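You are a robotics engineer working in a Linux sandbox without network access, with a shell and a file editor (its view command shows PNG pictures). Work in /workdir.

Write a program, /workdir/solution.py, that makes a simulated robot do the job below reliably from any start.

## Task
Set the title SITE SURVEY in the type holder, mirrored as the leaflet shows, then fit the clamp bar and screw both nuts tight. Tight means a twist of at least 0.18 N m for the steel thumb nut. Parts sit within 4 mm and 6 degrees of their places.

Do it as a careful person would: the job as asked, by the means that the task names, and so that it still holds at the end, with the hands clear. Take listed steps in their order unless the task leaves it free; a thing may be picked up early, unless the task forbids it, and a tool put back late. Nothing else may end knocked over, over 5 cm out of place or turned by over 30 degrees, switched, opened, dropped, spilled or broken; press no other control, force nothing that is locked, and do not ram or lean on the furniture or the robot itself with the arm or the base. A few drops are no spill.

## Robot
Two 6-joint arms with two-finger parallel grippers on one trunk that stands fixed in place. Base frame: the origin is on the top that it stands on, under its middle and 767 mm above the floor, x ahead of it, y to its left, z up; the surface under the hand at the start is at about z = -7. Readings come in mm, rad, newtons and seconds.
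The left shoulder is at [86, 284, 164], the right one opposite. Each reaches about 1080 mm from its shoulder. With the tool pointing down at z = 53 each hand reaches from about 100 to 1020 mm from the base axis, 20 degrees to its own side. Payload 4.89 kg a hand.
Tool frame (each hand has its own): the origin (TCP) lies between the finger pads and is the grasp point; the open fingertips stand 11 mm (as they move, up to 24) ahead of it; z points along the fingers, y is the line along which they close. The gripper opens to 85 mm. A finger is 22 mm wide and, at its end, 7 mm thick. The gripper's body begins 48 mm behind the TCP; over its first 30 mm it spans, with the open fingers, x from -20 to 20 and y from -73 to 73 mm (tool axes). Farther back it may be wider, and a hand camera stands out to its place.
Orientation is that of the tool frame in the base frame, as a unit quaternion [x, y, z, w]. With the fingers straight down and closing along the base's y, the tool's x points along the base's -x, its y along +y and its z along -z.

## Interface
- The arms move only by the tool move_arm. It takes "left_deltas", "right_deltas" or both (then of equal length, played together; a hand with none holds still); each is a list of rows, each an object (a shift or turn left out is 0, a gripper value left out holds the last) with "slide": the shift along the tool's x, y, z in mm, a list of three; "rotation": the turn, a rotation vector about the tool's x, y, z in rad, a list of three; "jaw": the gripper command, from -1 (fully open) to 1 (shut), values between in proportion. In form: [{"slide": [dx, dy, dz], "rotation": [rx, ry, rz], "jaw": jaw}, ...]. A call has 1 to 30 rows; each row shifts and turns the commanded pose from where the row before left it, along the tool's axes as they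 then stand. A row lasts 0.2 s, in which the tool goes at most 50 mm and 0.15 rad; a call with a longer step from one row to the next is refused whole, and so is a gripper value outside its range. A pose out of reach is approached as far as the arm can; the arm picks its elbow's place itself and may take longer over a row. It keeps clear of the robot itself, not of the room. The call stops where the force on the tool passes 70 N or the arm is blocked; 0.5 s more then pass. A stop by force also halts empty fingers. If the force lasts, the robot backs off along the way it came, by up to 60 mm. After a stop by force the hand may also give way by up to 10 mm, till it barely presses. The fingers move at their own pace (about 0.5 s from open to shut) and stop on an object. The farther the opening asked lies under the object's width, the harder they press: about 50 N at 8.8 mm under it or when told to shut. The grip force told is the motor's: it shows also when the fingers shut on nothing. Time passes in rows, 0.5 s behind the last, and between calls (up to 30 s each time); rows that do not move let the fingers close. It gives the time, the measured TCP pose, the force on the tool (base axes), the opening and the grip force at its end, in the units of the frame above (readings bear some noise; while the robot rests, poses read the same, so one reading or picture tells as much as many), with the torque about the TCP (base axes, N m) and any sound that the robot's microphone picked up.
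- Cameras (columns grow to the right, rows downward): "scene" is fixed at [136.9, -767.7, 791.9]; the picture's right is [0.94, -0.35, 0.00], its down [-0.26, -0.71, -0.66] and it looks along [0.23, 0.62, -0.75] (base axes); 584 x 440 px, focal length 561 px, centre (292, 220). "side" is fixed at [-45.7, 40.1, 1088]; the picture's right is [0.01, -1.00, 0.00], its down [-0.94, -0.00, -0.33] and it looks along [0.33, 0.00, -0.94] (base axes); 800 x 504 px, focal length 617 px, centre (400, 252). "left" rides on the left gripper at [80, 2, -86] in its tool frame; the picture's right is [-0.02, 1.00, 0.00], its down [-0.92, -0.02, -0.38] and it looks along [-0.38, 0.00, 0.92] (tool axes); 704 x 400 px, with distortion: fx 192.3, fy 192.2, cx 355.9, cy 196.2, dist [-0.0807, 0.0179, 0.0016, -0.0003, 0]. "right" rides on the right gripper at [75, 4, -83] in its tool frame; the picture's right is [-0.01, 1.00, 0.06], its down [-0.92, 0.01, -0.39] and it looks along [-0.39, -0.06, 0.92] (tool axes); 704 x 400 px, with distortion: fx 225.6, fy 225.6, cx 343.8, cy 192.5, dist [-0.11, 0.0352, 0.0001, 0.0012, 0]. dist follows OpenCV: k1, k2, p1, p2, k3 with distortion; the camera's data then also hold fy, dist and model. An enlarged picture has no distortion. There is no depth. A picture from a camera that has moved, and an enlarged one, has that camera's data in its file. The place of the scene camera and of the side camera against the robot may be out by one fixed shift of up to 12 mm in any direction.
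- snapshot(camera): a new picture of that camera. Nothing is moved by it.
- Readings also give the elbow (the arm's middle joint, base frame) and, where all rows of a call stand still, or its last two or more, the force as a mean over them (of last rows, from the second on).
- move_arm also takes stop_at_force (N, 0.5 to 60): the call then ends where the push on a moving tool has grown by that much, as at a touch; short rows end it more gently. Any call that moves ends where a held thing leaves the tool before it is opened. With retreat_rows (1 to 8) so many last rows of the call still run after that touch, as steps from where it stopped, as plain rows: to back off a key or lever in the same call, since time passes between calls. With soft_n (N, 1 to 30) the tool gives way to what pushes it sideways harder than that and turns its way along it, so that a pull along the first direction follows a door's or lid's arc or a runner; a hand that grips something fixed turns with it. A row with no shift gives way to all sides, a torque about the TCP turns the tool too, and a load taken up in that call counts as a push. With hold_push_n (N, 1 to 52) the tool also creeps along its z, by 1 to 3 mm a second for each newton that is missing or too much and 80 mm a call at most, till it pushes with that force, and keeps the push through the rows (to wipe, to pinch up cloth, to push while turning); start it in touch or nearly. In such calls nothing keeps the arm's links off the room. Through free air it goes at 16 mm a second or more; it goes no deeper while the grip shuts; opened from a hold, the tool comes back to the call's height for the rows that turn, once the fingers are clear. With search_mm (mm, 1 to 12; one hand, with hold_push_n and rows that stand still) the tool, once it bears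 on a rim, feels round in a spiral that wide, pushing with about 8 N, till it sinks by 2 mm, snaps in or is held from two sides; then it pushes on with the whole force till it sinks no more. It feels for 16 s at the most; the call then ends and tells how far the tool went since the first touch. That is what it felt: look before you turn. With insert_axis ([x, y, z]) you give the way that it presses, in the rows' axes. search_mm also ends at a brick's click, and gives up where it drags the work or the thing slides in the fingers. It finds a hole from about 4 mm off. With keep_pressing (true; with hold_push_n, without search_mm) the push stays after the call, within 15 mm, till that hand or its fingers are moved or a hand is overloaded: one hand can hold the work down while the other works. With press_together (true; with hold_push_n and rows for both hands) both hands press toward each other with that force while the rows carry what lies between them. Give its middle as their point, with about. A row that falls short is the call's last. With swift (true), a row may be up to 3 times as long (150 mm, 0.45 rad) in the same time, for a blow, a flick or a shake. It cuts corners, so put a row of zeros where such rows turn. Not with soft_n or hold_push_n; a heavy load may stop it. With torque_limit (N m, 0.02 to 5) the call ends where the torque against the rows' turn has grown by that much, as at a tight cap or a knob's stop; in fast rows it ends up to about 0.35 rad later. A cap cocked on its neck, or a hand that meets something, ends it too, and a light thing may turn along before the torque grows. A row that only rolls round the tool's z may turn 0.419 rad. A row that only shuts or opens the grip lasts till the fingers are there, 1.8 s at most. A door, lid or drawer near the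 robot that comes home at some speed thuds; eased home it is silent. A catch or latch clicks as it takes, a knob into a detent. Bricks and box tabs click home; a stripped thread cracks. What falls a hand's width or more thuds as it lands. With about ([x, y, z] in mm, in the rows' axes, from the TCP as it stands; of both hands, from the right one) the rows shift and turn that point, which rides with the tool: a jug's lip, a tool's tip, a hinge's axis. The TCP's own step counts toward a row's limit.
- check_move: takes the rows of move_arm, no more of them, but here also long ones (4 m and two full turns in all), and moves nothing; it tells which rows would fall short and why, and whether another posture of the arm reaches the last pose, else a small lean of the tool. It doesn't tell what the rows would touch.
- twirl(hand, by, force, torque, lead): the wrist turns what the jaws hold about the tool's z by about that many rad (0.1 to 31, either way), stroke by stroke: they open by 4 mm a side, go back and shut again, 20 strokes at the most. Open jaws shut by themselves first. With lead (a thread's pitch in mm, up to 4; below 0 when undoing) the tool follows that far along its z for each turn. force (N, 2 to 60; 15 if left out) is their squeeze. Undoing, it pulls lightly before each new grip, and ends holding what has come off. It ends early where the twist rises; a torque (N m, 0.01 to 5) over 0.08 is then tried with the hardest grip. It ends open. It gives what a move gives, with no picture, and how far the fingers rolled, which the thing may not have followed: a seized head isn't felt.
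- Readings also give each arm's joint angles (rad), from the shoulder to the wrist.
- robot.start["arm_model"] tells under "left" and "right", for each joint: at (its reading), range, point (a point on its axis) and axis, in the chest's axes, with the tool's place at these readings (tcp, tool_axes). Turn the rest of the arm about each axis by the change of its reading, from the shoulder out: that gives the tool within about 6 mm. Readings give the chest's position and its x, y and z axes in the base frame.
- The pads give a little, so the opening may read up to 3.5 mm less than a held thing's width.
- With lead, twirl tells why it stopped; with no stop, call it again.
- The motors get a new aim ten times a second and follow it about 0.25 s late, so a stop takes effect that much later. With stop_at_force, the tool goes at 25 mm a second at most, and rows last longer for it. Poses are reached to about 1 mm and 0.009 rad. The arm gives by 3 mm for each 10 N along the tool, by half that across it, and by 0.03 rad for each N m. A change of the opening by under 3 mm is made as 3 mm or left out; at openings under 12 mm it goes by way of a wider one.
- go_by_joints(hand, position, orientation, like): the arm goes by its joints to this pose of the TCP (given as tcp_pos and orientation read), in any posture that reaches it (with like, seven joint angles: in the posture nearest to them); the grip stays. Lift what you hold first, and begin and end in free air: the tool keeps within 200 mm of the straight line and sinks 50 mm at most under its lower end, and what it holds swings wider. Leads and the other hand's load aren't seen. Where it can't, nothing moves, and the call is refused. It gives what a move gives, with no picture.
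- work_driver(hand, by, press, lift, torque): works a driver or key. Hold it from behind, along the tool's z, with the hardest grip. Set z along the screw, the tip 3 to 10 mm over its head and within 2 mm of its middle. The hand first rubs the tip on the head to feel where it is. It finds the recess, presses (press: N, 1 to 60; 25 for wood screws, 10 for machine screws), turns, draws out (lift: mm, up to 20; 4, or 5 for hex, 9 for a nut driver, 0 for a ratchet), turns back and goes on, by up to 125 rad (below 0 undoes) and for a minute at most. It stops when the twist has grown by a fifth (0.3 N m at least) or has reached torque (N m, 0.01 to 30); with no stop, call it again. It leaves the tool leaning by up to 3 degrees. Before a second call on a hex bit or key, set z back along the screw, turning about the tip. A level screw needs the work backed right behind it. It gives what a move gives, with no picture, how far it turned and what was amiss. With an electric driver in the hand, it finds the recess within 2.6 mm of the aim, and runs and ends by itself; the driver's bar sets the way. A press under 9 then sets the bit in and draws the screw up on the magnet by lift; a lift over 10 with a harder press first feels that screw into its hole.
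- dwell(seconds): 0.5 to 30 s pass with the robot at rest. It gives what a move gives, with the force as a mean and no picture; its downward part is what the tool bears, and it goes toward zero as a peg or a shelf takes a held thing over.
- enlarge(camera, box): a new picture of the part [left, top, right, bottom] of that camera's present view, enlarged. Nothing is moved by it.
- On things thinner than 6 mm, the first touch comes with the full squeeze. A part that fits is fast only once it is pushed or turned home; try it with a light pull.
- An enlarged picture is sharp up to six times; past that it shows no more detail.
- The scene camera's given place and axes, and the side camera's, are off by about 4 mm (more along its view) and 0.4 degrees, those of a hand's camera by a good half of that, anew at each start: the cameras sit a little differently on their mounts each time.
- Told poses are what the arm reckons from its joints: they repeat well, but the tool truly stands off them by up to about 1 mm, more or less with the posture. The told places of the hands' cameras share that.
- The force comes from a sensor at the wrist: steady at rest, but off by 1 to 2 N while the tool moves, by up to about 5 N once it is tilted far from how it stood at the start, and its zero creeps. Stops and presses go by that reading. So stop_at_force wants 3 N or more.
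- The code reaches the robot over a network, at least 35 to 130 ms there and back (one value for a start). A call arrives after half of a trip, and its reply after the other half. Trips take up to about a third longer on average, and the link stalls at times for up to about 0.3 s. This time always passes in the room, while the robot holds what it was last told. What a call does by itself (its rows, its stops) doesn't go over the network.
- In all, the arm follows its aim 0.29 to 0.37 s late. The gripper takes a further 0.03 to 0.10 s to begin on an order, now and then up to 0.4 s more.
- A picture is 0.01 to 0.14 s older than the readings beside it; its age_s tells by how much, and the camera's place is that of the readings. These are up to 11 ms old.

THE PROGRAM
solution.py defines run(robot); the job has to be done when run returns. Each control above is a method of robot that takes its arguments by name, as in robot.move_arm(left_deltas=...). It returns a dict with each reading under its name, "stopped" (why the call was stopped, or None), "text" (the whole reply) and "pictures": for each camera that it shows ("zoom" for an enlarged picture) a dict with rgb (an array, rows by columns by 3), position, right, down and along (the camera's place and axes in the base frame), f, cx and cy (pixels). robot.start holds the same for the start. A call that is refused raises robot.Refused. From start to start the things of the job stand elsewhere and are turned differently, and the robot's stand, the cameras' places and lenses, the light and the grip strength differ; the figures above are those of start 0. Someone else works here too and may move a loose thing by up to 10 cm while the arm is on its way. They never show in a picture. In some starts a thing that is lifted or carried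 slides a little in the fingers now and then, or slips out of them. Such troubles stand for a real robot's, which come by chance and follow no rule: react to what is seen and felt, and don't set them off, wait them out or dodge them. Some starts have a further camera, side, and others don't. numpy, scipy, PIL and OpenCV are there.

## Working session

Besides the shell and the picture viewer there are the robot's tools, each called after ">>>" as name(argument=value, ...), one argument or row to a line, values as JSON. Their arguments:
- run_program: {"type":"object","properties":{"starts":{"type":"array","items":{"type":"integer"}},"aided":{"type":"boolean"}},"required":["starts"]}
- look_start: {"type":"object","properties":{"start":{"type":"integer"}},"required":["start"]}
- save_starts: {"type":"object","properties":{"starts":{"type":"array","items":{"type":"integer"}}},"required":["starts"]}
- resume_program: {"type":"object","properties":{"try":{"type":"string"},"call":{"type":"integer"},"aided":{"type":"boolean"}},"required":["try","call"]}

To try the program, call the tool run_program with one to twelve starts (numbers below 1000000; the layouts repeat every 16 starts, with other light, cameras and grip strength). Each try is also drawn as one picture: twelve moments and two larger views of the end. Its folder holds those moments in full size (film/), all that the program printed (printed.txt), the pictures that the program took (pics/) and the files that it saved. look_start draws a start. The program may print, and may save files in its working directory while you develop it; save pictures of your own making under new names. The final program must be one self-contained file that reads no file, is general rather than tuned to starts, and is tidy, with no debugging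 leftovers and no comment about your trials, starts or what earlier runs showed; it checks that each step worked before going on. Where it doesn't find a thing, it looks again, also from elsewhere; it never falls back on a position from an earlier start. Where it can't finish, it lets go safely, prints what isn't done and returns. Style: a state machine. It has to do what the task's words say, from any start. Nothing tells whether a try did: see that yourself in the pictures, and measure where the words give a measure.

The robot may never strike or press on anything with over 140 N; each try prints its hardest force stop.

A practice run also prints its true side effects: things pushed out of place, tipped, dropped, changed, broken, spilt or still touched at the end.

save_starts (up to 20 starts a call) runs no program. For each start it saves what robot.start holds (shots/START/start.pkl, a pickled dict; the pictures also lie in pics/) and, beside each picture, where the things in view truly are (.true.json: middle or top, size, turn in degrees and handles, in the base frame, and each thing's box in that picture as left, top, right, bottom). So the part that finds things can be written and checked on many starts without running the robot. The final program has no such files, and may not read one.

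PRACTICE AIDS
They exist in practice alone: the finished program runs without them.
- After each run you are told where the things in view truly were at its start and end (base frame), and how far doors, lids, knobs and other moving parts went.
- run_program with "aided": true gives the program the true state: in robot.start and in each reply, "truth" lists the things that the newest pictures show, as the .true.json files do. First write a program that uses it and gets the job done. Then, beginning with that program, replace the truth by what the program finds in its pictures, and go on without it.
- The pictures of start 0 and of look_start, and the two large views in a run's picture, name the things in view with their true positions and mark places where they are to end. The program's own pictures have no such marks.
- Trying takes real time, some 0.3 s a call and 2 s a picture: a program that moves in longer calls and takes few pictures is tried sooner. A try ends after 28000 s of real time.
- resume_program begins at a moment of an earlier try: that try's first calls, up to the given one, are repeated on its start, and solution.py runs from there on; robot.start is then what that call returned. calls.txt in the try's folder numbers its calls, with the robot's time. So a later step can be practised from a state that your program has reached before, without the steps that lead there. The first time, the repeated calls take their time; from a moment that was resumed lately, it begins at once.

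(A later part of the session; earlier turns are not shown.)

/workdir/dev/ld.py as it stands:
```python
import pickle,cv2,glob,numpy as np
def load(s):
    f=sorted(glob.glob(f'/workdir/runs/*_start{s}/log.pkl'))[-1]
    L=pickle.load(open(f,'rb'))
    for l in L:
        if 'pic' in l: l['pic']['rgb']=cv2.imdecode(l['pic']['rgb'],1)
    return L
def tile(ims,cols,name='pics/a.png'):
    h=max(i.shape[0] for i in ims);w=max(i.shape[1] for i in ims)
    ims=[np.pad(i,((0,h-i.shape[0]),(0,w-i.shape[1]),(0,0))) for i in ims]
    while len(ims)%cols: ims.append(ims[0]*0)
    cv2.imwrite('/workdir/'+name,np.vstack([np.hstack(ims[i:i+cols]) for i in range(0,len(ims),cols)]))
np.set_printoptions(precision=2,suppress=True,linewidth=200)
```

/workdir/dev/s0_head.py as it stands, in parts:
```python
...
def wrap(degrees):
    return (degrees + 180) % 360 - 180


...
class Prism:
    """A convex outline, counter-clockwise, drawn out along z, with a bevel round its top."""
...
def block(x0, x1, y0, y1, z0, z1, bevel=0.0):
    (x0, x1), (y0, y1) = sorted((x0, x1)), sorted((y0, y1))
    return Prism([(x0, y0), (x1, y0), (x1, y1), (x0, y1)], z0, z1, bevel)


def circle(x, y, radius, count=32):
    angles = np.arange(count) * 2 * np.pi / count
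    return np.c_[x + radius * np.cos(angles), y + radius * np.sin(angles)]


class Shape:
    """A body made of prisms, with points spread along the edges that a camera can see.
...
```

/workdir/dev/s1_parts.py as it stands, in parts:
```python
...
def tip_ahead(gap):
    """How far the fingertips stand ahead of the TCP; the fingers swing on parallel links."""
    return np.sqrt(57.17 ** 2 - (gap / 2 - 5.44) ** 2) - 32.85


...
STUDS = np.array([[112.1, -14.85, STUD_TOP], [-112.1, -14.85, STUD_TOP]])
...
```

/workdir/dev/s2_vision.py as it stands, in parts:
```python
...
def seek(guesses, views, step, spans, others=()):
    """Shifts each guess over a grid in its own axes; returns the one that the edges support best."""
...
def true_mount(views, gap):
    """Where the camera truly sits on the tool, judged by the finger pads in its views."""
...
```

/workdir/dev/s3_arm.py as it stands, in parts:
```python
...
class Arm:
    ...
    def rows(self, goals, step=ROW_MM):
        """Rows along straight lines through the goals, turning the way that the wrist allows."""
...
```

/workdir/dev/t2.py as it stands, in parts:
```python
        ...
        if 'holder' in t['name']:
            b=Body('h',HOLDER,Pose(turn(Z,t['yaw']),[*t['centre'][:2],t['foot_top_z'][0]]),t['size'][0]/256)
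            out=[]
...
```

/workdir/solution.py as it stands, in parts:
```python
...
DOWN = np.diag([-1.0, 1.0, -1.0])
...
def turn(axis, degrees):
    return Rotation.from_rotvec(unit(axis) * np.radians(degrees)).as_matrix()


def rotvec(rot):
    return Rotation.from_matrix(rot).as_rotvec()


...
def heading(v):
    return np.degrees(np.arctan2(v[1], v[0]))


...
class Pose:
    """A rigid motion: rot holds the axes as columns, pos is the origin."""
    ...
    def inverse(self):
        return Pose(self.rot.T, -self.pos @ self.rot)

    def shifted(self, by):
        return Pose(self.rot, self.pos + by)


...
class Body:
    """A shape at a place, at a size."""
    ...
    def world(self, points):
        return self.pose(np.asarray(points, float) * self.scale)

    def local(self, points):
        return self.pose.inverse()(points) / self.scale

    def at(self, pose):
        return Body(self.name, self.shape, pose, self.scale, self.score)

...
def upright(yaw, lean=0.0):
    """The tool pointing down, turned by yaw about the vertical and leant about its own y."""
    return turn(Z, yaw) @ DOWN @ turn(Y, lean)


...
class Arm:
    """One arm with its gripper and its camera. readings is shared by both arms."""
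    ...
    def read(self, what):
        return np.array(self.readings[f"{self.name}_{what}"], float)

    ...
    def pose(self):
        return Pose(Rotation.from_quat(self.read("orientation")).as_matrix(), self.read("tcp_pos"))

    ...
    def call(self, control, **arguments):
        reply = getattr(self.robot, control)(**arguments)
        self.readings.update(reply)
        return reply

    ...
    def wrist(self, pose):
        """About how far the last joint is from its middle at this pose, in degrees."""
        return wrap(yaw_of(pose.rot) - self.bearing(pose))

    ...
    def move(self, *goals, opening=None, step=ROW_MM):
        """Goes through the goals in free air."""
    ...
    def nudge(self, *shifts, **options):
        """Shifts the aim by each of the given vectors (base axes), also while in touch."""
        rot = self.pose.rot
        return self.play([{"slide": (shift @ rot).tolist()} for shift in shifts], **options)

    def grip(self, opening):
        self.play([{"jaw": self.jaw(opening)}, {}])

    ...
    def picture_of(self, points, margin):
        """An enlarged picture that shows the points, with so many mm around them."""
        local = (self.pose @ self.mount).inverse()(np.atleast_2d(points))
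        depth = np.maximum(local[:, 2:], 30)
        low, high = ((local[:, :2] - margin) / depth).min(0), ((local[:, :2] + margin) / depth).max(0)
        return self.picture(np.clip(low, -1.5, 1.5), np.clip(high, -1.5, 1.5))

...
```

View /workdir/pics/a.png

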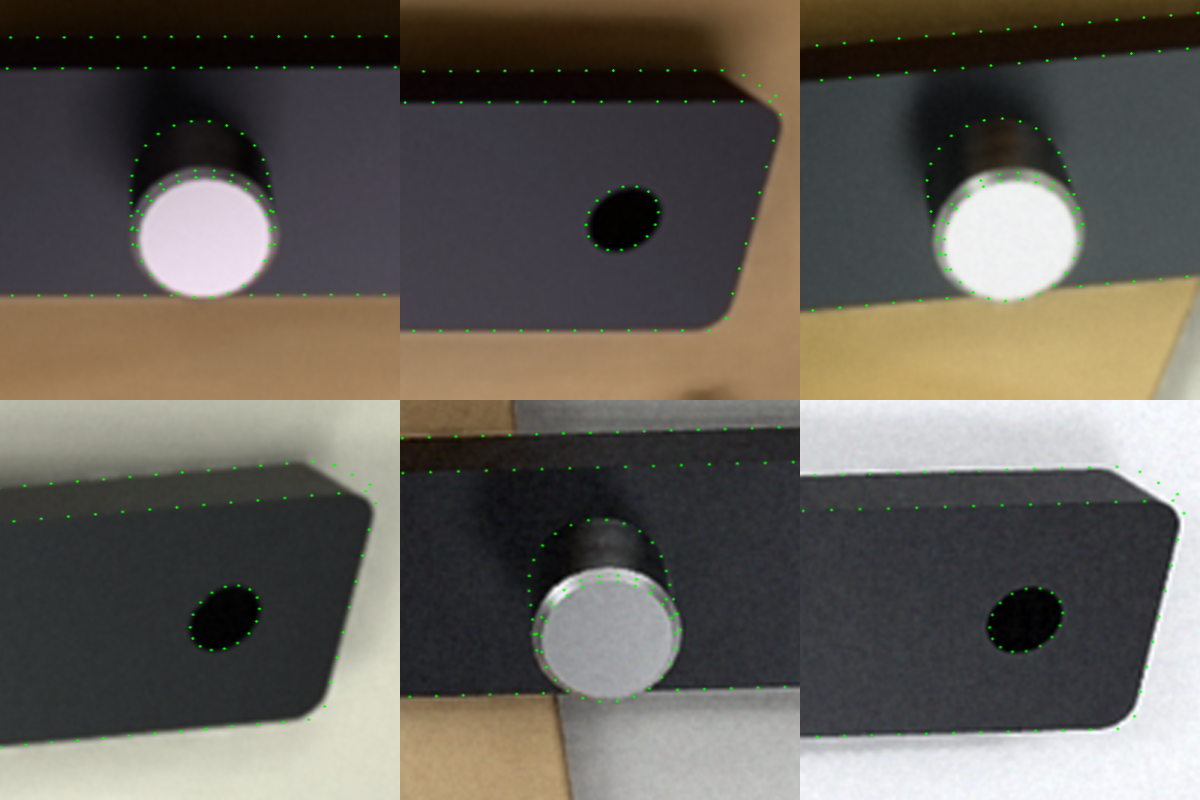

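```bash
cd /workdir/dev && cat t4.py; cat > t6.py <<'E'
from lib import *
G=pickle.load(open('glyphs2.pkl','rb'))
ims=[]
for k,(d,top,mark,outs) in G.items():
    print(k,np.round(d,2),top.shape,mark.shape,[len(o) for o in outs],np.vstack(outs).min(0),np.vstack(outs).max(0))
    im=cv2.normalize(top,None,0,255,cv2.NORM_MINMAX).astype(np.uint8)
    if im.ndim==2: im=cv2.cvtColor(im,cv2.COLOR_GRAY2BGR)
    m=cv2.normalize(mark,None,0,255,cv2.NORM_MINMAX).astype(np.uint8)
    if m.ndim==2: m=cv2.cvtColor(m,cv2.COLOR_GRAY2BGR)
    o=np.zeros((200,200,3),np.uint8)
    for q in outs: cv2.polylines(o,[(q*[9,-9]+100).astype(np.int32)],True,(0,255,0))
    ims.append(np.vstack([cv2.resize(im,(200,200)),o,cv2.resize(m,(200,200))]))
tile(ims,6)
E
python t6.py
```

```text
from lib import *
W=dict(s=13,i=10,t=15,e=14,u=17,r=16,v=18,y=19,n=21,o=21,l=12)
boxes={(s,tuple(t['centre'])):p for s,t,_,_,p in pickle.load(open('boxes.pkl','rb'))}
OLD=pickle.load(open('glyphs.pkl','rb'))
GR={}
for s in(0,26,29):
    V,fix=dataset(s);G=groups(V)
    scale=[t['size'][0] for t,g in G if 'holder' in t['name']][0]/256
    for t,g in G:
        if 'letter' not in t['name'] or len(g)<4 or t['tilt']>0: continue
        k=t['name'][-1]
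        GR.setdefault(k,[]).append((Body(k,None,Pose(turn(Z,t['yaw']),boxes[s,tuple(t['centre'])]),scale),g))
def outline(T,eps):
    m=(cv2.resize(T,None,fx=4,fy=4,interpolation=cv2.INTER_CUBIC)>.5).astype(np.uint8)
    m=cv2.morphologyEx(m,cv2.MORPH_OPEN,np.ones((7,7),np.uint8))
    C=[c for c in cv2.findContours(m,cv2.RETR_LIST,cv2.CHAIN_APPROX_NONE)[0] if cv2.contourArea(c)>12000]
    C.sort(key=cv2.contourArea,reverse=True)
    P=[(((cv2.approxPolyDP(c,eps*40,True)[:,0]+.5)/4-.5)-110)/10*[1,-1] for c in C]
    return P
tops=[];marks=[];OUT={}
u,w=np.meshgrid(np.arange(-110,111)/10,np.arange(110,-111,-1)/10)
for k,gr in GR.items():
    T=OLD[k][1]
    if k=='n': T=T*(abs(w)<8.3)
    for it in range(3):
        P=outline(T,.1);lo,hi=P[0].min(0),P[0].max(0);P=[p-(lo+hi)/2 for p in P]
        build=lambda d:Shape([block(-d[0]/2,d[0]/2,-d[1]/2,d[1]/2,d[2],d[3],.3)],1,[(p+d[4:6],12.5,1) for p in P])
        d=np.array([W[k],21.08,-10.8,10.8,0,0])
        for b,g in gr:
            b.shape=build(d);b.pose=fit(seek([b],g,.5,(1.5,1.5,2)) if it==0 else b,g,(.5,.3,.3),(9,9,9,.2,.2,9,0)).pose
        if it==2: print(k,len(gr),hi-lo,end=' ');d=measure(build,d,gr,[.4,.3,.25,.25],np.array([9,9,9,.01,.01,9]),'w d z0 z1 ox oy')
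        I=[]
        for b,g in gr:
            for v in g:
                im=sample(v.rgb.astype(np.float32),v.project(b.world(np.dstack([u,w,u*0+12.5]))))[...,2]
                m=(abs(u)<d[0]/2-.4)&(abs(w)<8.8);lo,hi=np.percentile(im[m],[25,90]);I.append(np.clip((im-lo)/(hi-lo),0,1)*m)
        T=np.median(I,0)
    tops.append(np.dstack([T*255]*3).astype(np.uint8))
    I=[];a,c=np.meshgrid(np.arange(-110,111)/25,np.arange(110,-111,-1)/25+5)
    for b,g in gr:
        for v in g:
            for sg in(-1,1):
                if unit(b.local(v.eye)-[0,sg*10.5,6])[1]*sg>.25:
                    im=sample(v.rgb.astype(np.float32),v.project(b.world(np.dstack([-sg*a,a*0+sg*10.54,c]))))[...,0];I.append(im/np.median(im))
    M=np.clip(np.mean(I,0),0,1);marks.append(np.dstack([M*255]*3).astype(np.uint8));OUT[k]=(d,T,M,outline(T,.17))
    mm=M<(1+M.min())/2;print('    mark',a[mm].min(),a[mm].max(),c[mm].min().round(2),c[mm].max().round(2),[len(p) for p in OUT[k][3]])
tile([cv2.resize(i,(140,140),interpolation=cv2.INTER_AREA) for i in tops+marks],11);pickle.dump(OUT,open('glyphs2.pkl','wb'))
t [ 14.81  20.96 -10.69  11.14   0.04   0.03] (221, 221) (221, 221) [20] [-6.19 -7.74] [6.34 7.76]
e [ 13.75  20.95 -10.8   11.05  -0.02   0.01] (221, 221) (221, 221) [29] [-5.81 -7.71] [5.84 7.79]
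s [ 12.89  20.86 -10.88  11.1   -0.02   0.01] (221, 221) (221, 221) [41] [-5.36 -7.71] [5.26 7.71]
u [ 16.88  20.9  -10.77  11.07  -0.03  -0.01] (221, 221) (221, 221) [31] [-7.29 -7.79] [7.24 7.76]
y [ 18.84  20.98 -10.75  11.02  -0.02  -0.  ] (221, 221) (221, 221) [22] [-8.29 -7.76] [8.36 7.71]
n [ 20.84  21.19 -10.62  10.9    0.02   0.31] (221, 221) (221, 221) [36] [-9.44 -7.79] [9.41 8.69]
o [ 20.96  21.15 -10.41  11.14  -0.01   0.07] (221, 221) (221, 221) [23, 17] [-9.46 -7.66] [9.49 8.01]
i [  9.96  20.85 -10.8   10.96   0.01  -0.06] (221, 221) (221, 221) [14] [-3.94 -7.84] [3.89 7.79]
r [ 15.72  20.89 -10.83  11.23   0.07   0.05] (221, 221) (221, 221) [22, 9] [-6.81 -7.71] [6.89 7.79]
l [ 11.58  20.58 -12.02  11.04  -0.    -0.  ] (221, 221) (221, 221) [19] [-4.71 -7.44] [4.69 7.56]
v [ 17.85  20.99 -10.68  11.1   -0.01   0.07] (221, 221) (221, 221) [17] [-7.76 -7.69] [7.76 7.84]
```

View /workdir/pics/a.png

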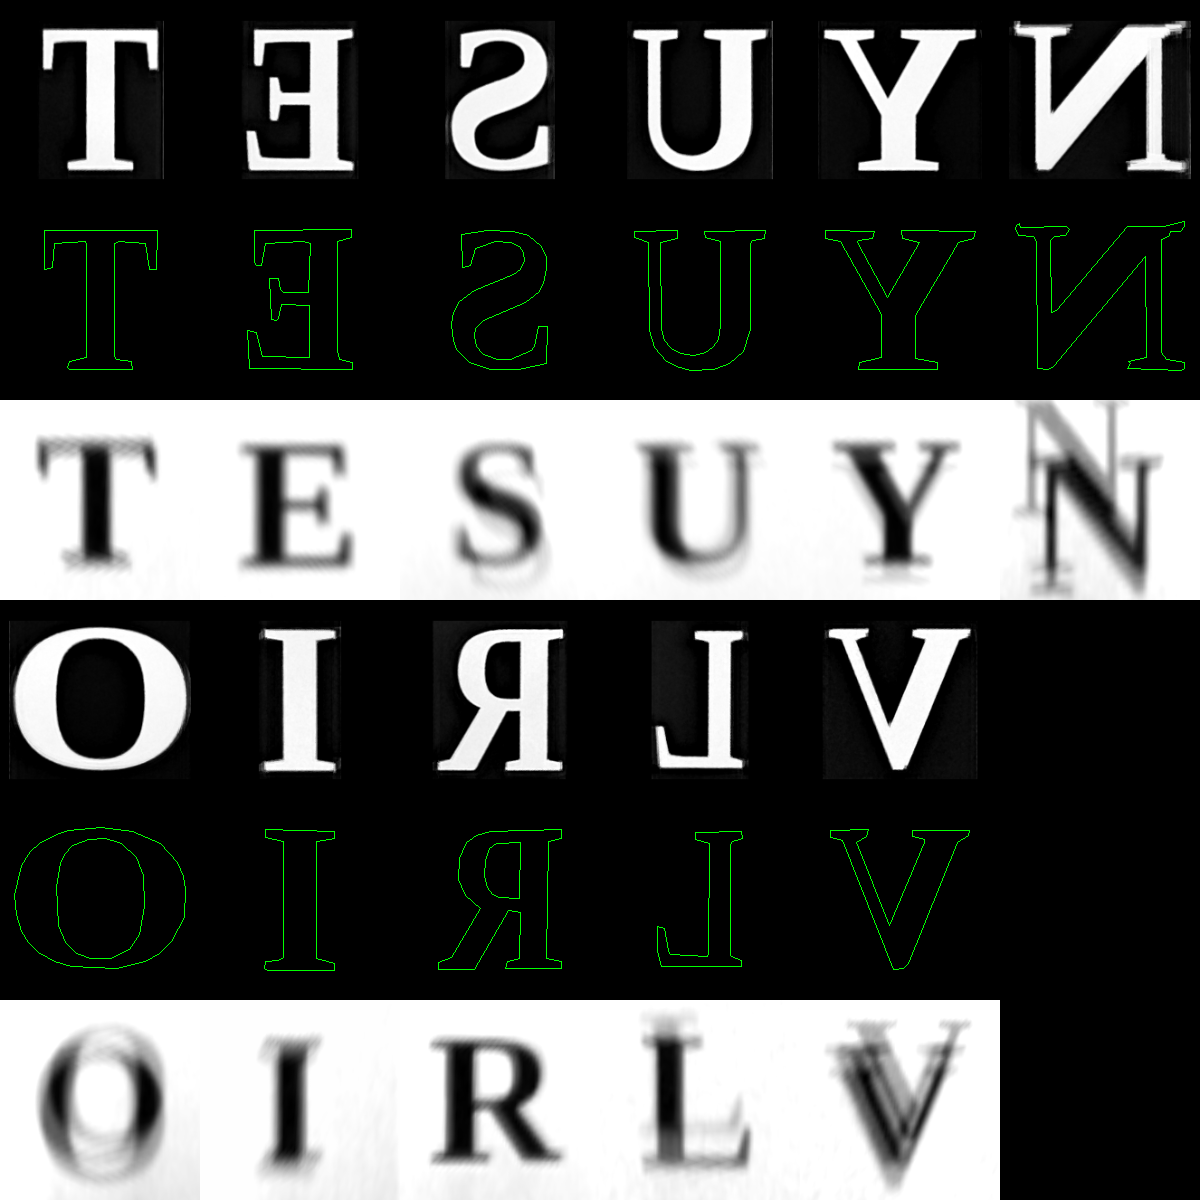

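```bash
cd /workdir/dev && cat > t6.py <<'E'
from lib import *
import textwrap
G=pickle.load(open('glyphs2.pkl','rb'))
out=[]
for k in 'eilnorstuvy':
    outs=G[k][3]
    if k=='n': outs=[np.array([(1016,226),(1068,226),(1068,235),(1051,237),(1051,314),(1127,226),(1184,226),(1184,235),(1162,237),(1162,359),(1184,361),(1184,370),(1128,370),(1128,361),(1146,359),(1146,257),(1050,370),(1037,370),(1037,237),(1016,235)])*[1.,-1]]
    lo,hi=outs[0].min(0),outs[0].max(0)
    S=[]
    for o in outs:
        q=np.round((o-lo)/(hi-lo)*99).astype(int);q[:,0]=99-q[:,0]
        if k not in 'os':
            q[:,1][q[:,1]<=1]=0;q[:,1][q[:,1]>=98]=99
        S.append(' '.join('%02d%02d'%tuple(p) for p in q))
    lines=textwrap.wrap(' / '.join(S),100,drop_whitespace=False)
    out.append('    "%s": '%k.upper()+'\n         '.join('"%s"'%l for l in lines)+',')
print('\n'.join(out))
E
python t6.py > glyph.txt; cat glyph.txt
cat >> s1_parts.py <<E

BAR_HALF_WIDTH, BAR_THICKNESS, KNOB_RADIUS, KNOB_TOP = 11.45, 8.0, 6.5, 19.3
BAR_OUTLINE = np.vstack([circle(x * 121, y * (BAR_HALF_WIDTH - 3), 3, 12)[np.arange(3 * i, 3 * i + 4) % 12]
                         for i, (x, y) in enumerate(((1, 1), (-1, 1), (-1, -1), (1, -1)))])
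BAR = Shape([Prism(BAR_OUTLINE, 0, BAR_THICKNESS), Prism(circle(0, 0, KNOB_RADIUS, 24), BAR_THICKNESS, KNOB_TOP, 0.8)],
            3.0, [(circle(x, 0, 3.3, 24), BAR_THICKNESS, 1) for x in STUDS[:, 0]])

NUT_RADIUS, NUT_HEIGHT = 11.85, 11.0
NUT = Shape([Prism(circle(0, 0, NUT_RADIUS), 0, NUT_HEIGHT)], 2.0, [(circle(0, 0, 3.18, 32), NUT_HEIGHT, 1)])

TITLE = "SITE SURVEY"
WIDTHS = {"E": 14, "I": 10, "L": 12, "N": 21, "O": 21, "R": 16, "S": 13, "T": 15, "U": 17, "V": 18, "Y": 19, " ": 11}
DEPTH, SHOULDER, FACE, SPACE_HEIGHT = 21.0, 21.85, 23.3, 20.0

# The letters' outlines as they read; each corner is two digits across and two digits up.
GLYPHS = {
$(cat glyph.txt)
}


def glyph(letter, width, height):
    """The letter's outlines at this size, about its middle; a width below zero mirrors it."""
    return [(np.array([divmod(int(corner), 100) for corner in ring.split()]) / 99 - 0.5) * (width, height)
            for ring in GLYPHS[letter].split("/")]


def face_glyph(letter):
    return glyph(letter, 2.25 - WIDTHS[letter], 15.55)


def piece_size(letter):
    return np.array([WIDTHS[letter], DEPTH, SPACE_HEIGHT if letter == " " else SHOULDER])


@lru_cache(None)
def piece_shape(letter):
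    """A type piece: x across the letter, y toward its head, z from the foot up to the face."""
    width, depth, height = piece_size(letter) - (0.12, 0, 0)
    marks = [(ring, FACE, 1) for ring in face_glyph(letter)] if letter in GLYPHS else []
    return Shape([block(-width / 2, width / 2, -depth / 2, depth / 2, 0, height, 0.3)], 1.2, marks)
E
python -c "
from lib import *
for k in WIDTHS: print(k,len(piece_shape(k).points))"
```

```text
    "E": "0199 9299 9376 9173 8673 8289 4791 4089 4155 6654 6856 7065 7865 7735 7235 7036 6746 4045 4108 8509 "
         "9126 9927 9700 0000 0005 1207 1413 1491 0193",
    "I": "9899 9793 7391 7210 7907 9806 9900 9600 0000 0005 2608 2691 0093 0099",
    "L": "0199 5599 5493 3990 3910 4108 8309 8712 9129 9930 9912 9500 0000 0005 1307 1409 1490 1192 0095",
    "N": "9999 6899 6893 7891 7838 3499 0099 0093 1391 1308 0006 0000 3300 3306 2208 2278 7900 8700 8791 9993",
    "O": "8489 9082 9572 9951 9838 9526 9119 8511 7605 6601 4000 2305 1511 0819 0136 0057 0165 0575 1588 3196 "
         "4999 6897 7595 / 5691 4791 3788 2878 2565 2444 2724 3314 4308 5508 6311 7018 7431 7558 7274 7080 "
         "6586",
    "R": "0099 5899 6995 7690 8279 8364 7852 6643 8908 9905 9900 7000 4342 3441 3408 4406 4600 0000 0005 1208 "
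         "1191 0093 / 5389 3390 3450 5151 5653 6058 6267 6177 5886",
    "S": "8996 8873 7974 7586 5491 3891 2987 2583 2477 2871 3567 7656 9148 9740 9932 9721 9414 8105 5900 3000 "
         "0104 0030 0931 1416 1714 3807 5107 6610 7316 7523 7429 6735 2247 0856 0361 0072 0180 0788 1995 3699 "
         "6299",
    "T": "9999 9971 9272 9090 6391 6290 6208 7706 7800 7700 2200 2206 3507 3809 3890 3491 1090 0771 0071 0099",
    "U": "0099 4699 4594 3491 3431 3622 3917 4513 5410 6412 7115 7621 7929 7990 6793 6699 9999 9994 8890 8828 "
         "8416 7506 6703 5700 3900 2705 1713 1128 1189 1091 0193",
    "V": "9999 9993 9091 5400 4700 4404 0990 0194 0099 4099 4094 3292 3290 5731 8190 7394 7299",
    "Y": "9999 9993 8991 6239 6208 7605 7700 2500 2505 4008 3938 1191 0193 0099 4999 4893 3791 5851 7891 7792 "
         "6893 6799",
E 318
I 267
L 283
N 368
O 348
R 326
S 301
T 311
U 327
V 322
Y 337
  218
```

```bash
cd /workdir/dev && cat > build.sh <<'E'
#!/bin/bash
cd /workdir/dev; cat s[0-9]*_*.py "$@" > ../solution.py
E
chmod +x build.sh; cat > x_common.py <<'E'

import pickle
np.set_printoptions(precision=2,suppress=True,linewidth=200)
def pe(p): return np.r_[p.pos,np.degrees(rotvec(p.rot))].round(2)
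class Lab:
    def __init__(s,robot):
        s.rd=dict(robot.start);s.A={n:Arm(robot,n,s.rd) for n in('left','right')};s.TR={};s.LOG=[];s.note()
    def note(s):
        for t in s.rd.get('truth') or []: s.TR[(t['name'],tuple(t['centre']))]=t
    def park(s,a): return Pose(DOWN,[330,a.side*450,300])
    def pic(s,a,pts,m,tag=''):
        v=a.picture_of(pts,m);s.note()
        s.LOG.append(dict(pic=dict(rgb=cv2.imencode('.png',v.rgb)[1],f=v.f,cx=v.centre[0]+.5,cy=v.centre[1]+.5),tool=(v.tool.rot,v.tool.pos),mount=(a.mount.rot,a.mount.pos),gap=a.gap,tag=tag,arm=a.name,truth=s.rd.get('truth')))
        return v
    def calib(s,a):
        a.grip(85)
        V=[s.pic(a,a.pose([[11,k*46,-20],[0,k*46,20]]),8,'cal') for k in(-1,1)]
        a.mount,sc=true_mount(V,a.gap);print(a.name,'cal',round(sc,2))
    def prepare(s):
        for a in s.A.values(): a.move(Pose(DOWN,[*a.pose.pos[:2],360]),s.park(a).shifted(60*Z),s.park(a));a.call('snapshot',camera=a.name);s.note()
        for a in s.A.values():
            a.move(Pose(DOWN,[260,a.side*150,150]));s.calib(a);a.call('snapshot',camera=a.name);s.note();a.move(s.park(a))
    def holder(s,a):
        t=[t for t in s.TR.values() if 'holder' in t['name']][-1];sc=t['size'][0]/256
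        h=Body('holder',HOLDER,Pose(turn(Z,t['yaw']),[*t['centre'][:2],t['foot_top_z'][0]]),sc);V=[]
        for x,y in((-100,-40),(0,50),(100,-40)):
            R=upright(t['yaw']+90)
            a.move(Pose(R,h.world([x,y,200])-R@a.mount.pos))
            V+=[s.pic(a,h.world([[0,0,10],[k*128,32,10],[k*128,-32,10]]),8,'holder') for k in(-1,1)]
        h=fit(seek([h],V,1,(3,3,3)),V,(2,1,.7,.5,.3,.3),(5,5,5,.3,.3,5,.03));print('holder',pe(h.pose),h.scale*256,h.score)
        return h
    def save(s): pickle.dump(s.LOG,open('xlog.pkl','wb'))
E
cat > x1.py <<'E'
def run(robot):
    L=Lab(robot)
    try: go(L)
    finally: L.save()
def go(L):
    L.prepare();a=L.A['left'];H=L.holder(a);sc=H.scale;edge=STOP_X;used=[];done=[]
    P=[t for t in L.TR.values() if 'brass' in t['name']]
    for i,k in enumerate(TITLE[:4]):
        t=[t for t in P if t['name'].endswith('space' if k==' ' else 'letter '+k.lower()) and t not in used]
        t=min(t,key=lambda t:abs(t['centre'][1]));used.append(t)
        b=L.A['left' if t['centre'][1]>0 else 'right']
        if b is not a: a.move(L.park(a));a=b
        p=Body(k,piece_shape(k),Pose(turn(Z,t['yaw']),[*t['centre'][:2],t['foot_top_z'][0]]),sc)
        w=WIDTHS[k]*sc
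        flip=min((0,180),key=lambda f:max(abs(a.wrist(Pose(upright(f+heading(q.pose.rot[:,0])),q.pose.pos))) for q in(p,H)))
        G=Pose(upright(flip),[w/2-11.8,0,10.2*sc+2+tip_ahead(20)])
        V=[]
        for off in([-40,0,50],[40,0,50],[0,0,35]):
            a.move((p.pose@G).shifted(np.array(off)+[40*(off[0]!=0),0,0]),opening=36);V.append(L.pic(a,p.world(11*Z),22,'piece'))
        p=fit(seek([p],V,.5,(2,2,2)),V,(.7,.5,.3),(3,3,3,1,1,5,0));p0=p
        p=fit(p,V[-1:],(.7,.5,.3),(3,3,0,0,0,5,0));print(k,a.name,flip,pe(p.pose),round(p.score,2),pe(p0.pose.inverse()@p.pose))
        a.move(p.pose@G,step=15);print(' land',pe((p.pose@G).inverse()@a.pose),a.force);a.grip(10);print(' gap',a.gap,a.read('grasp_force'),a.force)
        held=a.pose.inverse()@p.pose
        T=lambda dx,dy,dz:H.pose@Pose(pos=[(edge-WIDTHS[k]/2)*sc+dx,(FENCE_Y-10.54)*sc+dy,FLOOR*sc+dz])
        a.move(a.pose.shifted(70*Z),T(-2,-1.2,60)@held.inverse(),T(-2,-1.2,28)@held.inverse())
        q=p.at(a.pose@held);v=L.pic(a,q.world(11*Z),20,'held')
        q=fit(seek([q],[v],.5,(2,2,0)),[v],(.7,.5,.3,.2),(2,2,.5,1,3,1,0));print(' in hand',pe(held.inverse()@a.pose.inverse()@q.pose),round(q.score,2));held=a.pose.inverse()@q.pose
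        v=L.pic(a,T(0,0,0).pos,70,'site');h=fit(H,[v],(1,.7,.5,.3),(3,3,0,0,0,1,0),[q]+done);print(' holder moved',pe(H.pose.inverse()@h.pose),round(h.score,2));H=h
        def rep(tag): print('   ',tag,pe(T(0,0,0).inverse()@a.pose@held),(a.force-f0)@H.pose.rot)
        f0=a.force
        a.move(T(-2,-1.2,6)@held.inverse(),step=8);rep('low');f0=a.force
        for ax,n,st,lim in((Y,8,.4,2),(-Z,12,.8,5),(X,10,.5,4)):
            d=H.pose.rot@ax;f1=a.force
            for j in range(n):
                a.nudge(d*st);rep(str(ax))
                if -(a.force-f1)@d>lim: break
        a.grip(28);rep('open');a.move(a.pose.shifted(30*Z))
        v=L.pic(a,T(0,0,10).pos,45,'set');q=fit(seek([p.at(T(0,0,0))],[v],.5,(3,2,0)),[v],(.7,.5,.3),(3,3,0,0,0,3,0),done+[H])
        h=fit(H,[v],(1,.7,.5,.3),(3,3,0,0,0,1,0),[q]+done);print(' holder moved',pe(H.pose.inverse()@h.pose));H=h
        print(' set',pe(T(0,0,0).inverse()@q.pose),round(q.score,2));done.append(q);edge=H.local(q.pose.pos)[0]-WIDTHS[k]/2
        a.move(a.pose.shifted(40*Z))
E
./build.sh x_common.py x1.py
```

```text
(no output)
```

>>> run_program(
  starts=[0],
  aided=true,
)

```text
start 0: the program crashed; ended at 31 s after 32 calls; force stops 0; side effects: none; picture: runs/009_start0/film.png
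truly, at the start (base frame, mm): type holder middle [351.0, -40.0, 7.0], turned 1.0 degrees; brass letter s middle [211.0, 250.0, 4.0], turned 68.0 degrees; brass letter i middle [301.0, -372.0, 10.0], turned 57.0 degrees; brass letter t middle [410.0, 184.0, 11.0], turned -3.0 degrees; brass letter e middle [227.0, 121.0, 4.0], turned 14.0 degrees; brass space middle [402.0, -296.0, 9.0], turned 56.0 degrees; brass letter s middle [414.0, 262.0, 11.0], turned 35.0 degrees; brass letter u middle [391.0, 289.0, 11.0], turned 8.0 degrees; brass letter r middle [364.0, -480.0, 4.0], turned -12.0 degrees; brass letter v middle [222.0, 313.0, 4.0], turned 40.0 degrees; brass letter e middle [187.0, -419.0, 10.0], turned -156.0 degrees; brass letter y middle [373.0, 75.0, 4.0], turned 2.0 degrees; clamp bar middle [218.0, -205.0, 6.0], turned -24.0 degrees; steel thumb nut middle [351.0, -326.0, 4.0], turned 63.0 degrees; steel thumb nut middle [210.0, -321.0, 4.0], turned 116.0 degrees; type leaflet middle [628.0, -186.0, 120.0], turned -93.0 degrees
truly, at the end (base frame, mm): type holder middle [351.0, -40.0, 7.0], turned 1.0 degrees; brass letter s middle [211.0, 250.0, 4.0], turned 68.0 degrees; brass letter i middle [301.0, -372.0, 10.0], turned 57.0 degrees; brass letter t middle [410.0, 184.0, 11.0], turned -3.0 degrees; brass letter e middle [227.0, 121.0, 4.0], turned 14.0 degrees; brass space middle [402.0, -296.0, 9.0], turned 56.0 degrees; brass letter s middle [414.0, 262.0, 11.0], turned 35.0 degrees; brass letter u middle [391.0, 289.0, 11.0], turned 8.0 degrees; brass letter r middle [364.0, -480.0, 4.0], turned -12.0 degrees; brass letter v middle [222.0, 313.0, 4.0], turned 40.0 degrees; brass letter e middle [187.0, -419.0, 10.0], turned -156.0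 degrees; brass letter y middle [373.0, 75.0, 4.0], turned 2.0 degrees; clamp bar middle [218.0, -205.0, 6.0], turned -24.0 degrees; steel thumb nut middle [351.0, -326.0, 4.0], turned 63.0 degrees; steel thumb nut middle [210.0, -321.0, 4.0], turned 116.0 degrees; type board middle [386.0, 216.0, -4.0], turned -98.0 degrees
left cal 0.96
right cal 0.99
holder [351.46 -39.11  -6.63   0.08  -0.18   1.27] 245.60383224075957 0.5856950067476383
S left 0 [210.99 250.14  -6.29  -0.09   0.01  68.42] 0.87 [-0.2  -0.   -0.   -0.   -0.   -0.12]
Traceback (most recent call last):
  File "solution.py", line 717, in run
    try: go(L)
         ~~^^^
  File "solution.py", line 736, in go
    a.move(p.pose@G,step=15);print(' land',pe((p.pose@G).inverse()@a.pose),a.force);a.grip(10);print(' gap',a.gap,a.read('grasp_force'),a.force)
    ~~~~~~^^^^^^^^^^^^^^^^^^
  File "solution.py", line 646, in move
    raise Setback(f"the {self.name} arm did not reach its goal ({stopped})")
<run_path>.Setback: the left arm did not reach its goal (None)
```

```bash
cd /workdir && tail -4 runs/009_start0/calls.txt | cut -c1-900; ls runs/009_start0
```

```text
29 28.9 s enlarge
30 30.0 s move_arm
31 30.0 s enlarge
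32 31.2 s move_arm
calls.txt
film
film.png
pics
printed.txt
solution.py
xlog.pkl
```

View /workdir/runs/009_start0/film.png

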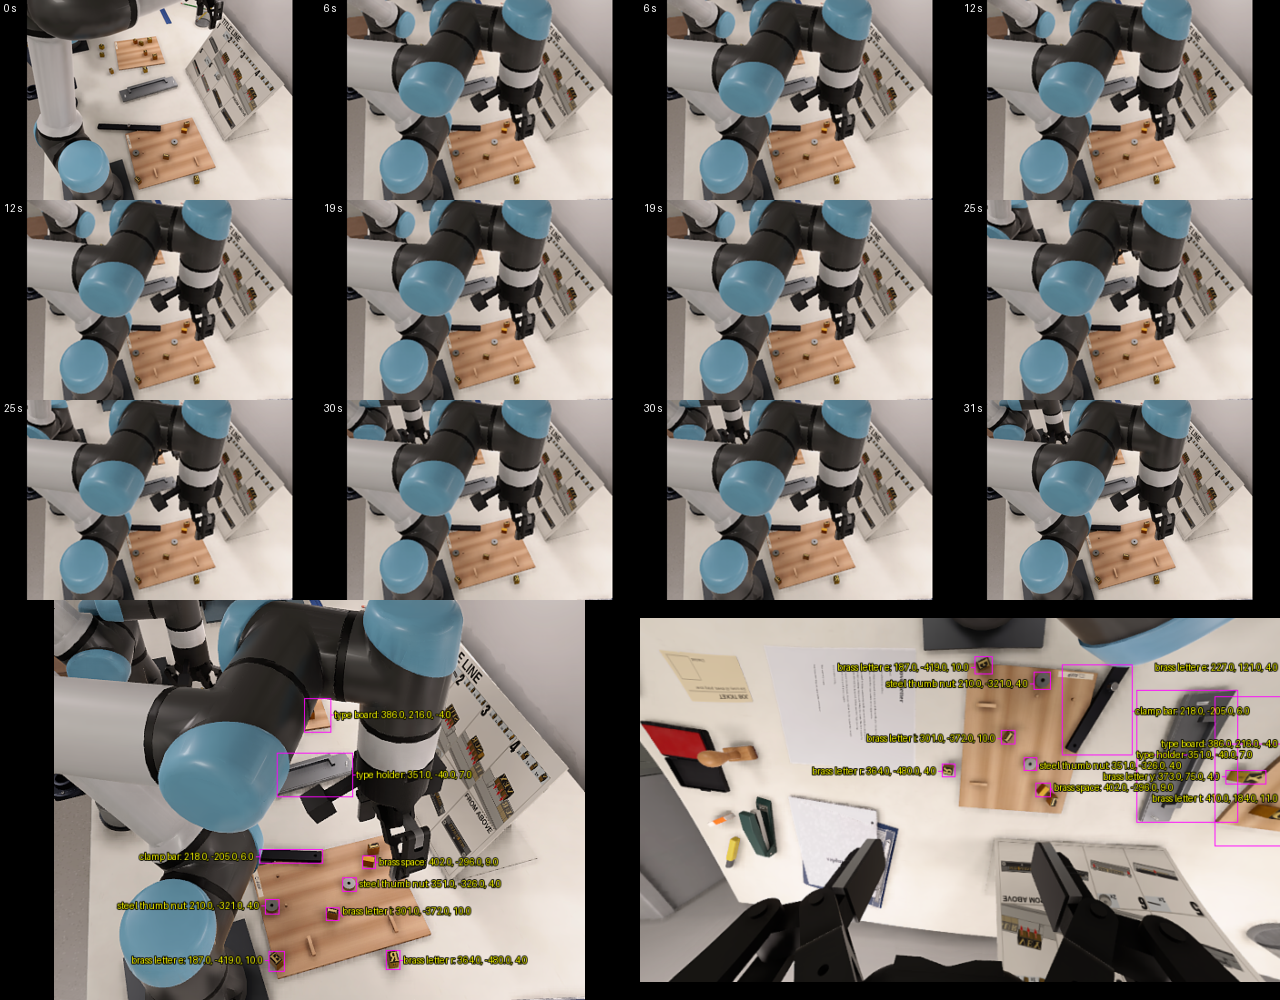

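```bash
cd /workdir/dev && python - <<'E'
s=open('x1.py').read()
s=s.replace("t=min(t,key=lambda t:abs(t['centre'][1]))","t=max(t,key=lambda t:np.hypot(t['centre'][0]-60,abs(t['centre'][1])-420))")
s=s.replace("    finally: L.save()","    except Setback as e: print(e,L.rd['text'][:600])\n    finally: L.save()")
s=s.replace("    P=[t for","    print(a.robot.check_move(left_deltas=a.rows([Pose(upright(68),[211,250,64]),Pose(upright(68),[211,250,29])])))\n    P=[t for")
open('x1.py','w').write(s)
E
./build.sh x_common.py x1.py
```

```text
(no output)
```

>>> run_program(
  starts=[0],
  aided=true,
)

```text
start 0: the program ran to its end; ended at 180 s after 190 calls; force stops 0; side effects: none; picture: runs/010_start0/film.png
truly, at the start (base frame, mm): type holder middle [351.0, -40.0, 7.0], turned 1.0 degrees; brass letter s middle [211.0, 250.0, 4.0], turned 68.0 degrees; brass letter i middle [301.0, -372.0, 10.0], turned 57.0 degrees; brass letter t middle [410.0, 184.0, 11.0], turned -3.0 degrees; brass letter e middle [227.0, 121.0, 4.0], turned 14.0 degrees; brass space middle [402.0, -296.0, 9.0], turned 56.0 degrees; brass letter s middle [414.0, 262.0, 11.0], turned 35.0 degrees; brass letter u middle [391.0, 289.0, 11.0], turned 8.0 degrees; brass letter r middle [364.0, -480.0, 4.0], turned -12.0 degrees; brass letter v middle [222.0, 313.0, 4.0], turned 40.0 degrees; brass letter e middle [187.0, -419.0, 10.0], turned -156.0 degrees; brass letter y middle [373.0, 75.0, 4.0], turned 2.0 degrees; clamp bar middle [218.0, -205.0, 6.0], turned -24.0 degrees; steel thumb nut middle [351.0, -326.0, 4.0], turned 63.0 degrees; steel thumb nut middle [210.0, -321.0, 4.0], turned 116.0 degrees; type leaflet middle [628.0, -186.0, 120.0], turned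 -93.0 degrees
truly, at the end (base frame, mm): type holder middle [355.0, -37.0, 7.0], turned 2.0 degrees; brass letter s middle [211.0, 250.0, 4.0], turned 68.0 degrees; brass letter i middle [415.0, -28.0, 15.0], turned 2.0 degrees; brass letter t middle [403.0, -28.0, 15.0], turned 2.0 degrees; brass letter e middle [389.0, -28.0, 15.0], turned 2.0 degrees; brass space middle [402.0, -296.0, 9.0], turned 56.0 degrees; brass letter s middle [426.0, -27.0, 15.0], turned 2.0 degrees; brass letter u middle [388.0, 297.0, 10.0], turned 14.0 degrees; brass letter r middle [364.0, -480.0, 4.0], turned -12.0 degrees; brass letter v middle [222.0, 313.0, 4.0], turned 40.0 degrees; brass letter e middle [187.0, -419.0, 10.0], turned -156.0 degrees; brass letter y middle [373.0, 75.0, 4.0], turned 2.0 degrees; clamp bar middle [218.0, -205.0, 6.0], turned -24.0 degrees; steel thumb nut middle [351.0, -326.0, 4.0], turned 63.0 degrees; steel thumb nut middle [210.0, -321.0, 4.0], turned 116.0 degrees; brass letter o middle [443.0, 139.0, 11.0], turned -99.0 degrees
3 0.01 0.4  0.13] [-4.7  -0.36  8.41]
    [1. 0. 0.] [0.26 1.54 0.03 0.01 0.4  0.13] [-4.31 -0.57  7.7 ]
    [1. 0. 0.] [1.19 1.78 0.03 0.13 0.51 0.13] [-5.18  0.26  8.41]
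    open [1.06 1.71 0.03 0.01 0.4  0.13] [-0.08  0.6  -0.1 ]
 holder moved [ 0.81  0.04  0.   -0.   -0.    0.03]
 set [-0.08  1.21 -0.    0.    0.    0.13] 0.82
E left 0 [227.16 120.71  -6.62  -0.32  -0.12  13.77] 0.85 [ 0.08 -0.    0.   -0.    0.    0.18]
 land [ 0.05  0.23 -0.13  0.24  0.15 -0.12] [-0.4 -0.1  0.2]
 gap 20.0 44.6 [-0.3  0.3  0.9]
 in hand [-0.44  0.16  0.03  0.09  0.26 -0.02] 0.98
 holder moved [ 1.15 -0.02  0.    0.   -0.    0.01] 0.36
    low [-2.71 -0.41  5.71  0.13  0.18 -0.12] [-0.19  0.21 -0.1 ]
    [0. 1. 0.] [-2.71 -0.41  5.91  0.13  0.18 -0.12] [ 0.39 -0.41  0.2 ]
    [0. 1. 0.] [-2.58  0.39  5.91  0.13  0.18 -0.12] [ 0.49 -0.32 -0.  ]
    [0. 1. 0.] [-2.48  0.38  5.91  0.13  0.18 -0.12] [ 0.3  -0.11 -0.  ]
    [0. 1. 0.] [-2.48  0.38  5.91  0.13  0.18 -0.12] [ 0.29 -0.41  0.1 ]
    [0. 1. 0.] [-1.85  1.37  5.51  0.13  0.18 -0.12] [ 0.18 -0.71  0.1 ]
    [0. 1. 0.] [-1.85  1.37  5.51  0.13  0.18 -0.12] [ 0.17 -1.11  0.1 ]
    [0. 1. 0.] [-2.34  1.74  5.61 -0.1   0.19 -0.12] [ 0.6  -3.32  0.2 ]
    [-0. -0. -1.] [-2.45  1.61  4.31  0.02  0.19 -0.12] [-0.03 -0.8  -0.1 ]
    [-0. -0. -1.] [-2.35  1.61  4.41  0.02  0.19 -0.12] [ 0.28 -0.51 -0.  ]
    [-0. -0. -1.] [-2.55  1.62  3.01  0.02  0.19 -0.12] [-0.02 -0.6  -0.2 ]
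    [-0. -0. -1.] [-2.44  1.81  1.91  0.02  0.19 -0.12] [-0.01 -0.3   0.2 ]
    [-0. -0. -1.] [-2.44  1.81  1.91  0.02  0.19 -0.12] [ 0.29 -0.21  0.1 ]
    [-0. -0. -1.] [-2.64  1.82  0.71  0.02  0.19 -0.12] [ 0.68 -0.72 -0.  ]
    [-0. -0. -1.] [-2.65  1.72 -0.09  0.02  0.19 -0.12] [ 0.09 -0.4   0.9 ]
    [-0. -0. -1.] [-2.65  1.72 -0.09  0.02  0.19 -0.12] [ 0.28 -0.61  0.9 ]
    [-0. -0. -1.] [-2.65  1.62 -0.09  0.02  0.19 -0.12] [ 0.2  -0.01  3.4 ]
    [-0. -0. -1.] [-2.45  1.51 -0.09  0.02  0.19 -0.12] [-0.29  0.11  5.8 ]
    [1. 0. 0.] [-1.85  1.72 -0.29 -0.1   0.19 -0.12] [-0.53 -1.09  5.2 ]
    [1. 0. 0.] [-1.85  1.72 -0.29 -0.1   0.19 -0.12] [-0.22 -0.8   5.3 ]
    [1. 0. 0.] [-1.13  1.5  -0.3  -0.1   0.3  -0.12] [-1.84 -1.34  5.1 ]
    [1. 0. 0.] [-1.12  1.6  -0.3  -0.1   0.3  -0.12] [-1.74 -1.35  5.6 ]
    [1. 0. 0.] [-0.92  1.59 -0.3  -0.1   0.3  -0.12] [-4.32 -0.77  6.4 ]
    open [-1.19  1.7  -0.31 -0.1   0.42 -0.12] [ 0.09 -0.3   0.4 ]
 holder moved [-0.38  0.41  0.    0.   -0.    0.24]
 set [-0.13  1.17 -0.   -0.    0.   -0.28] 0.89
```

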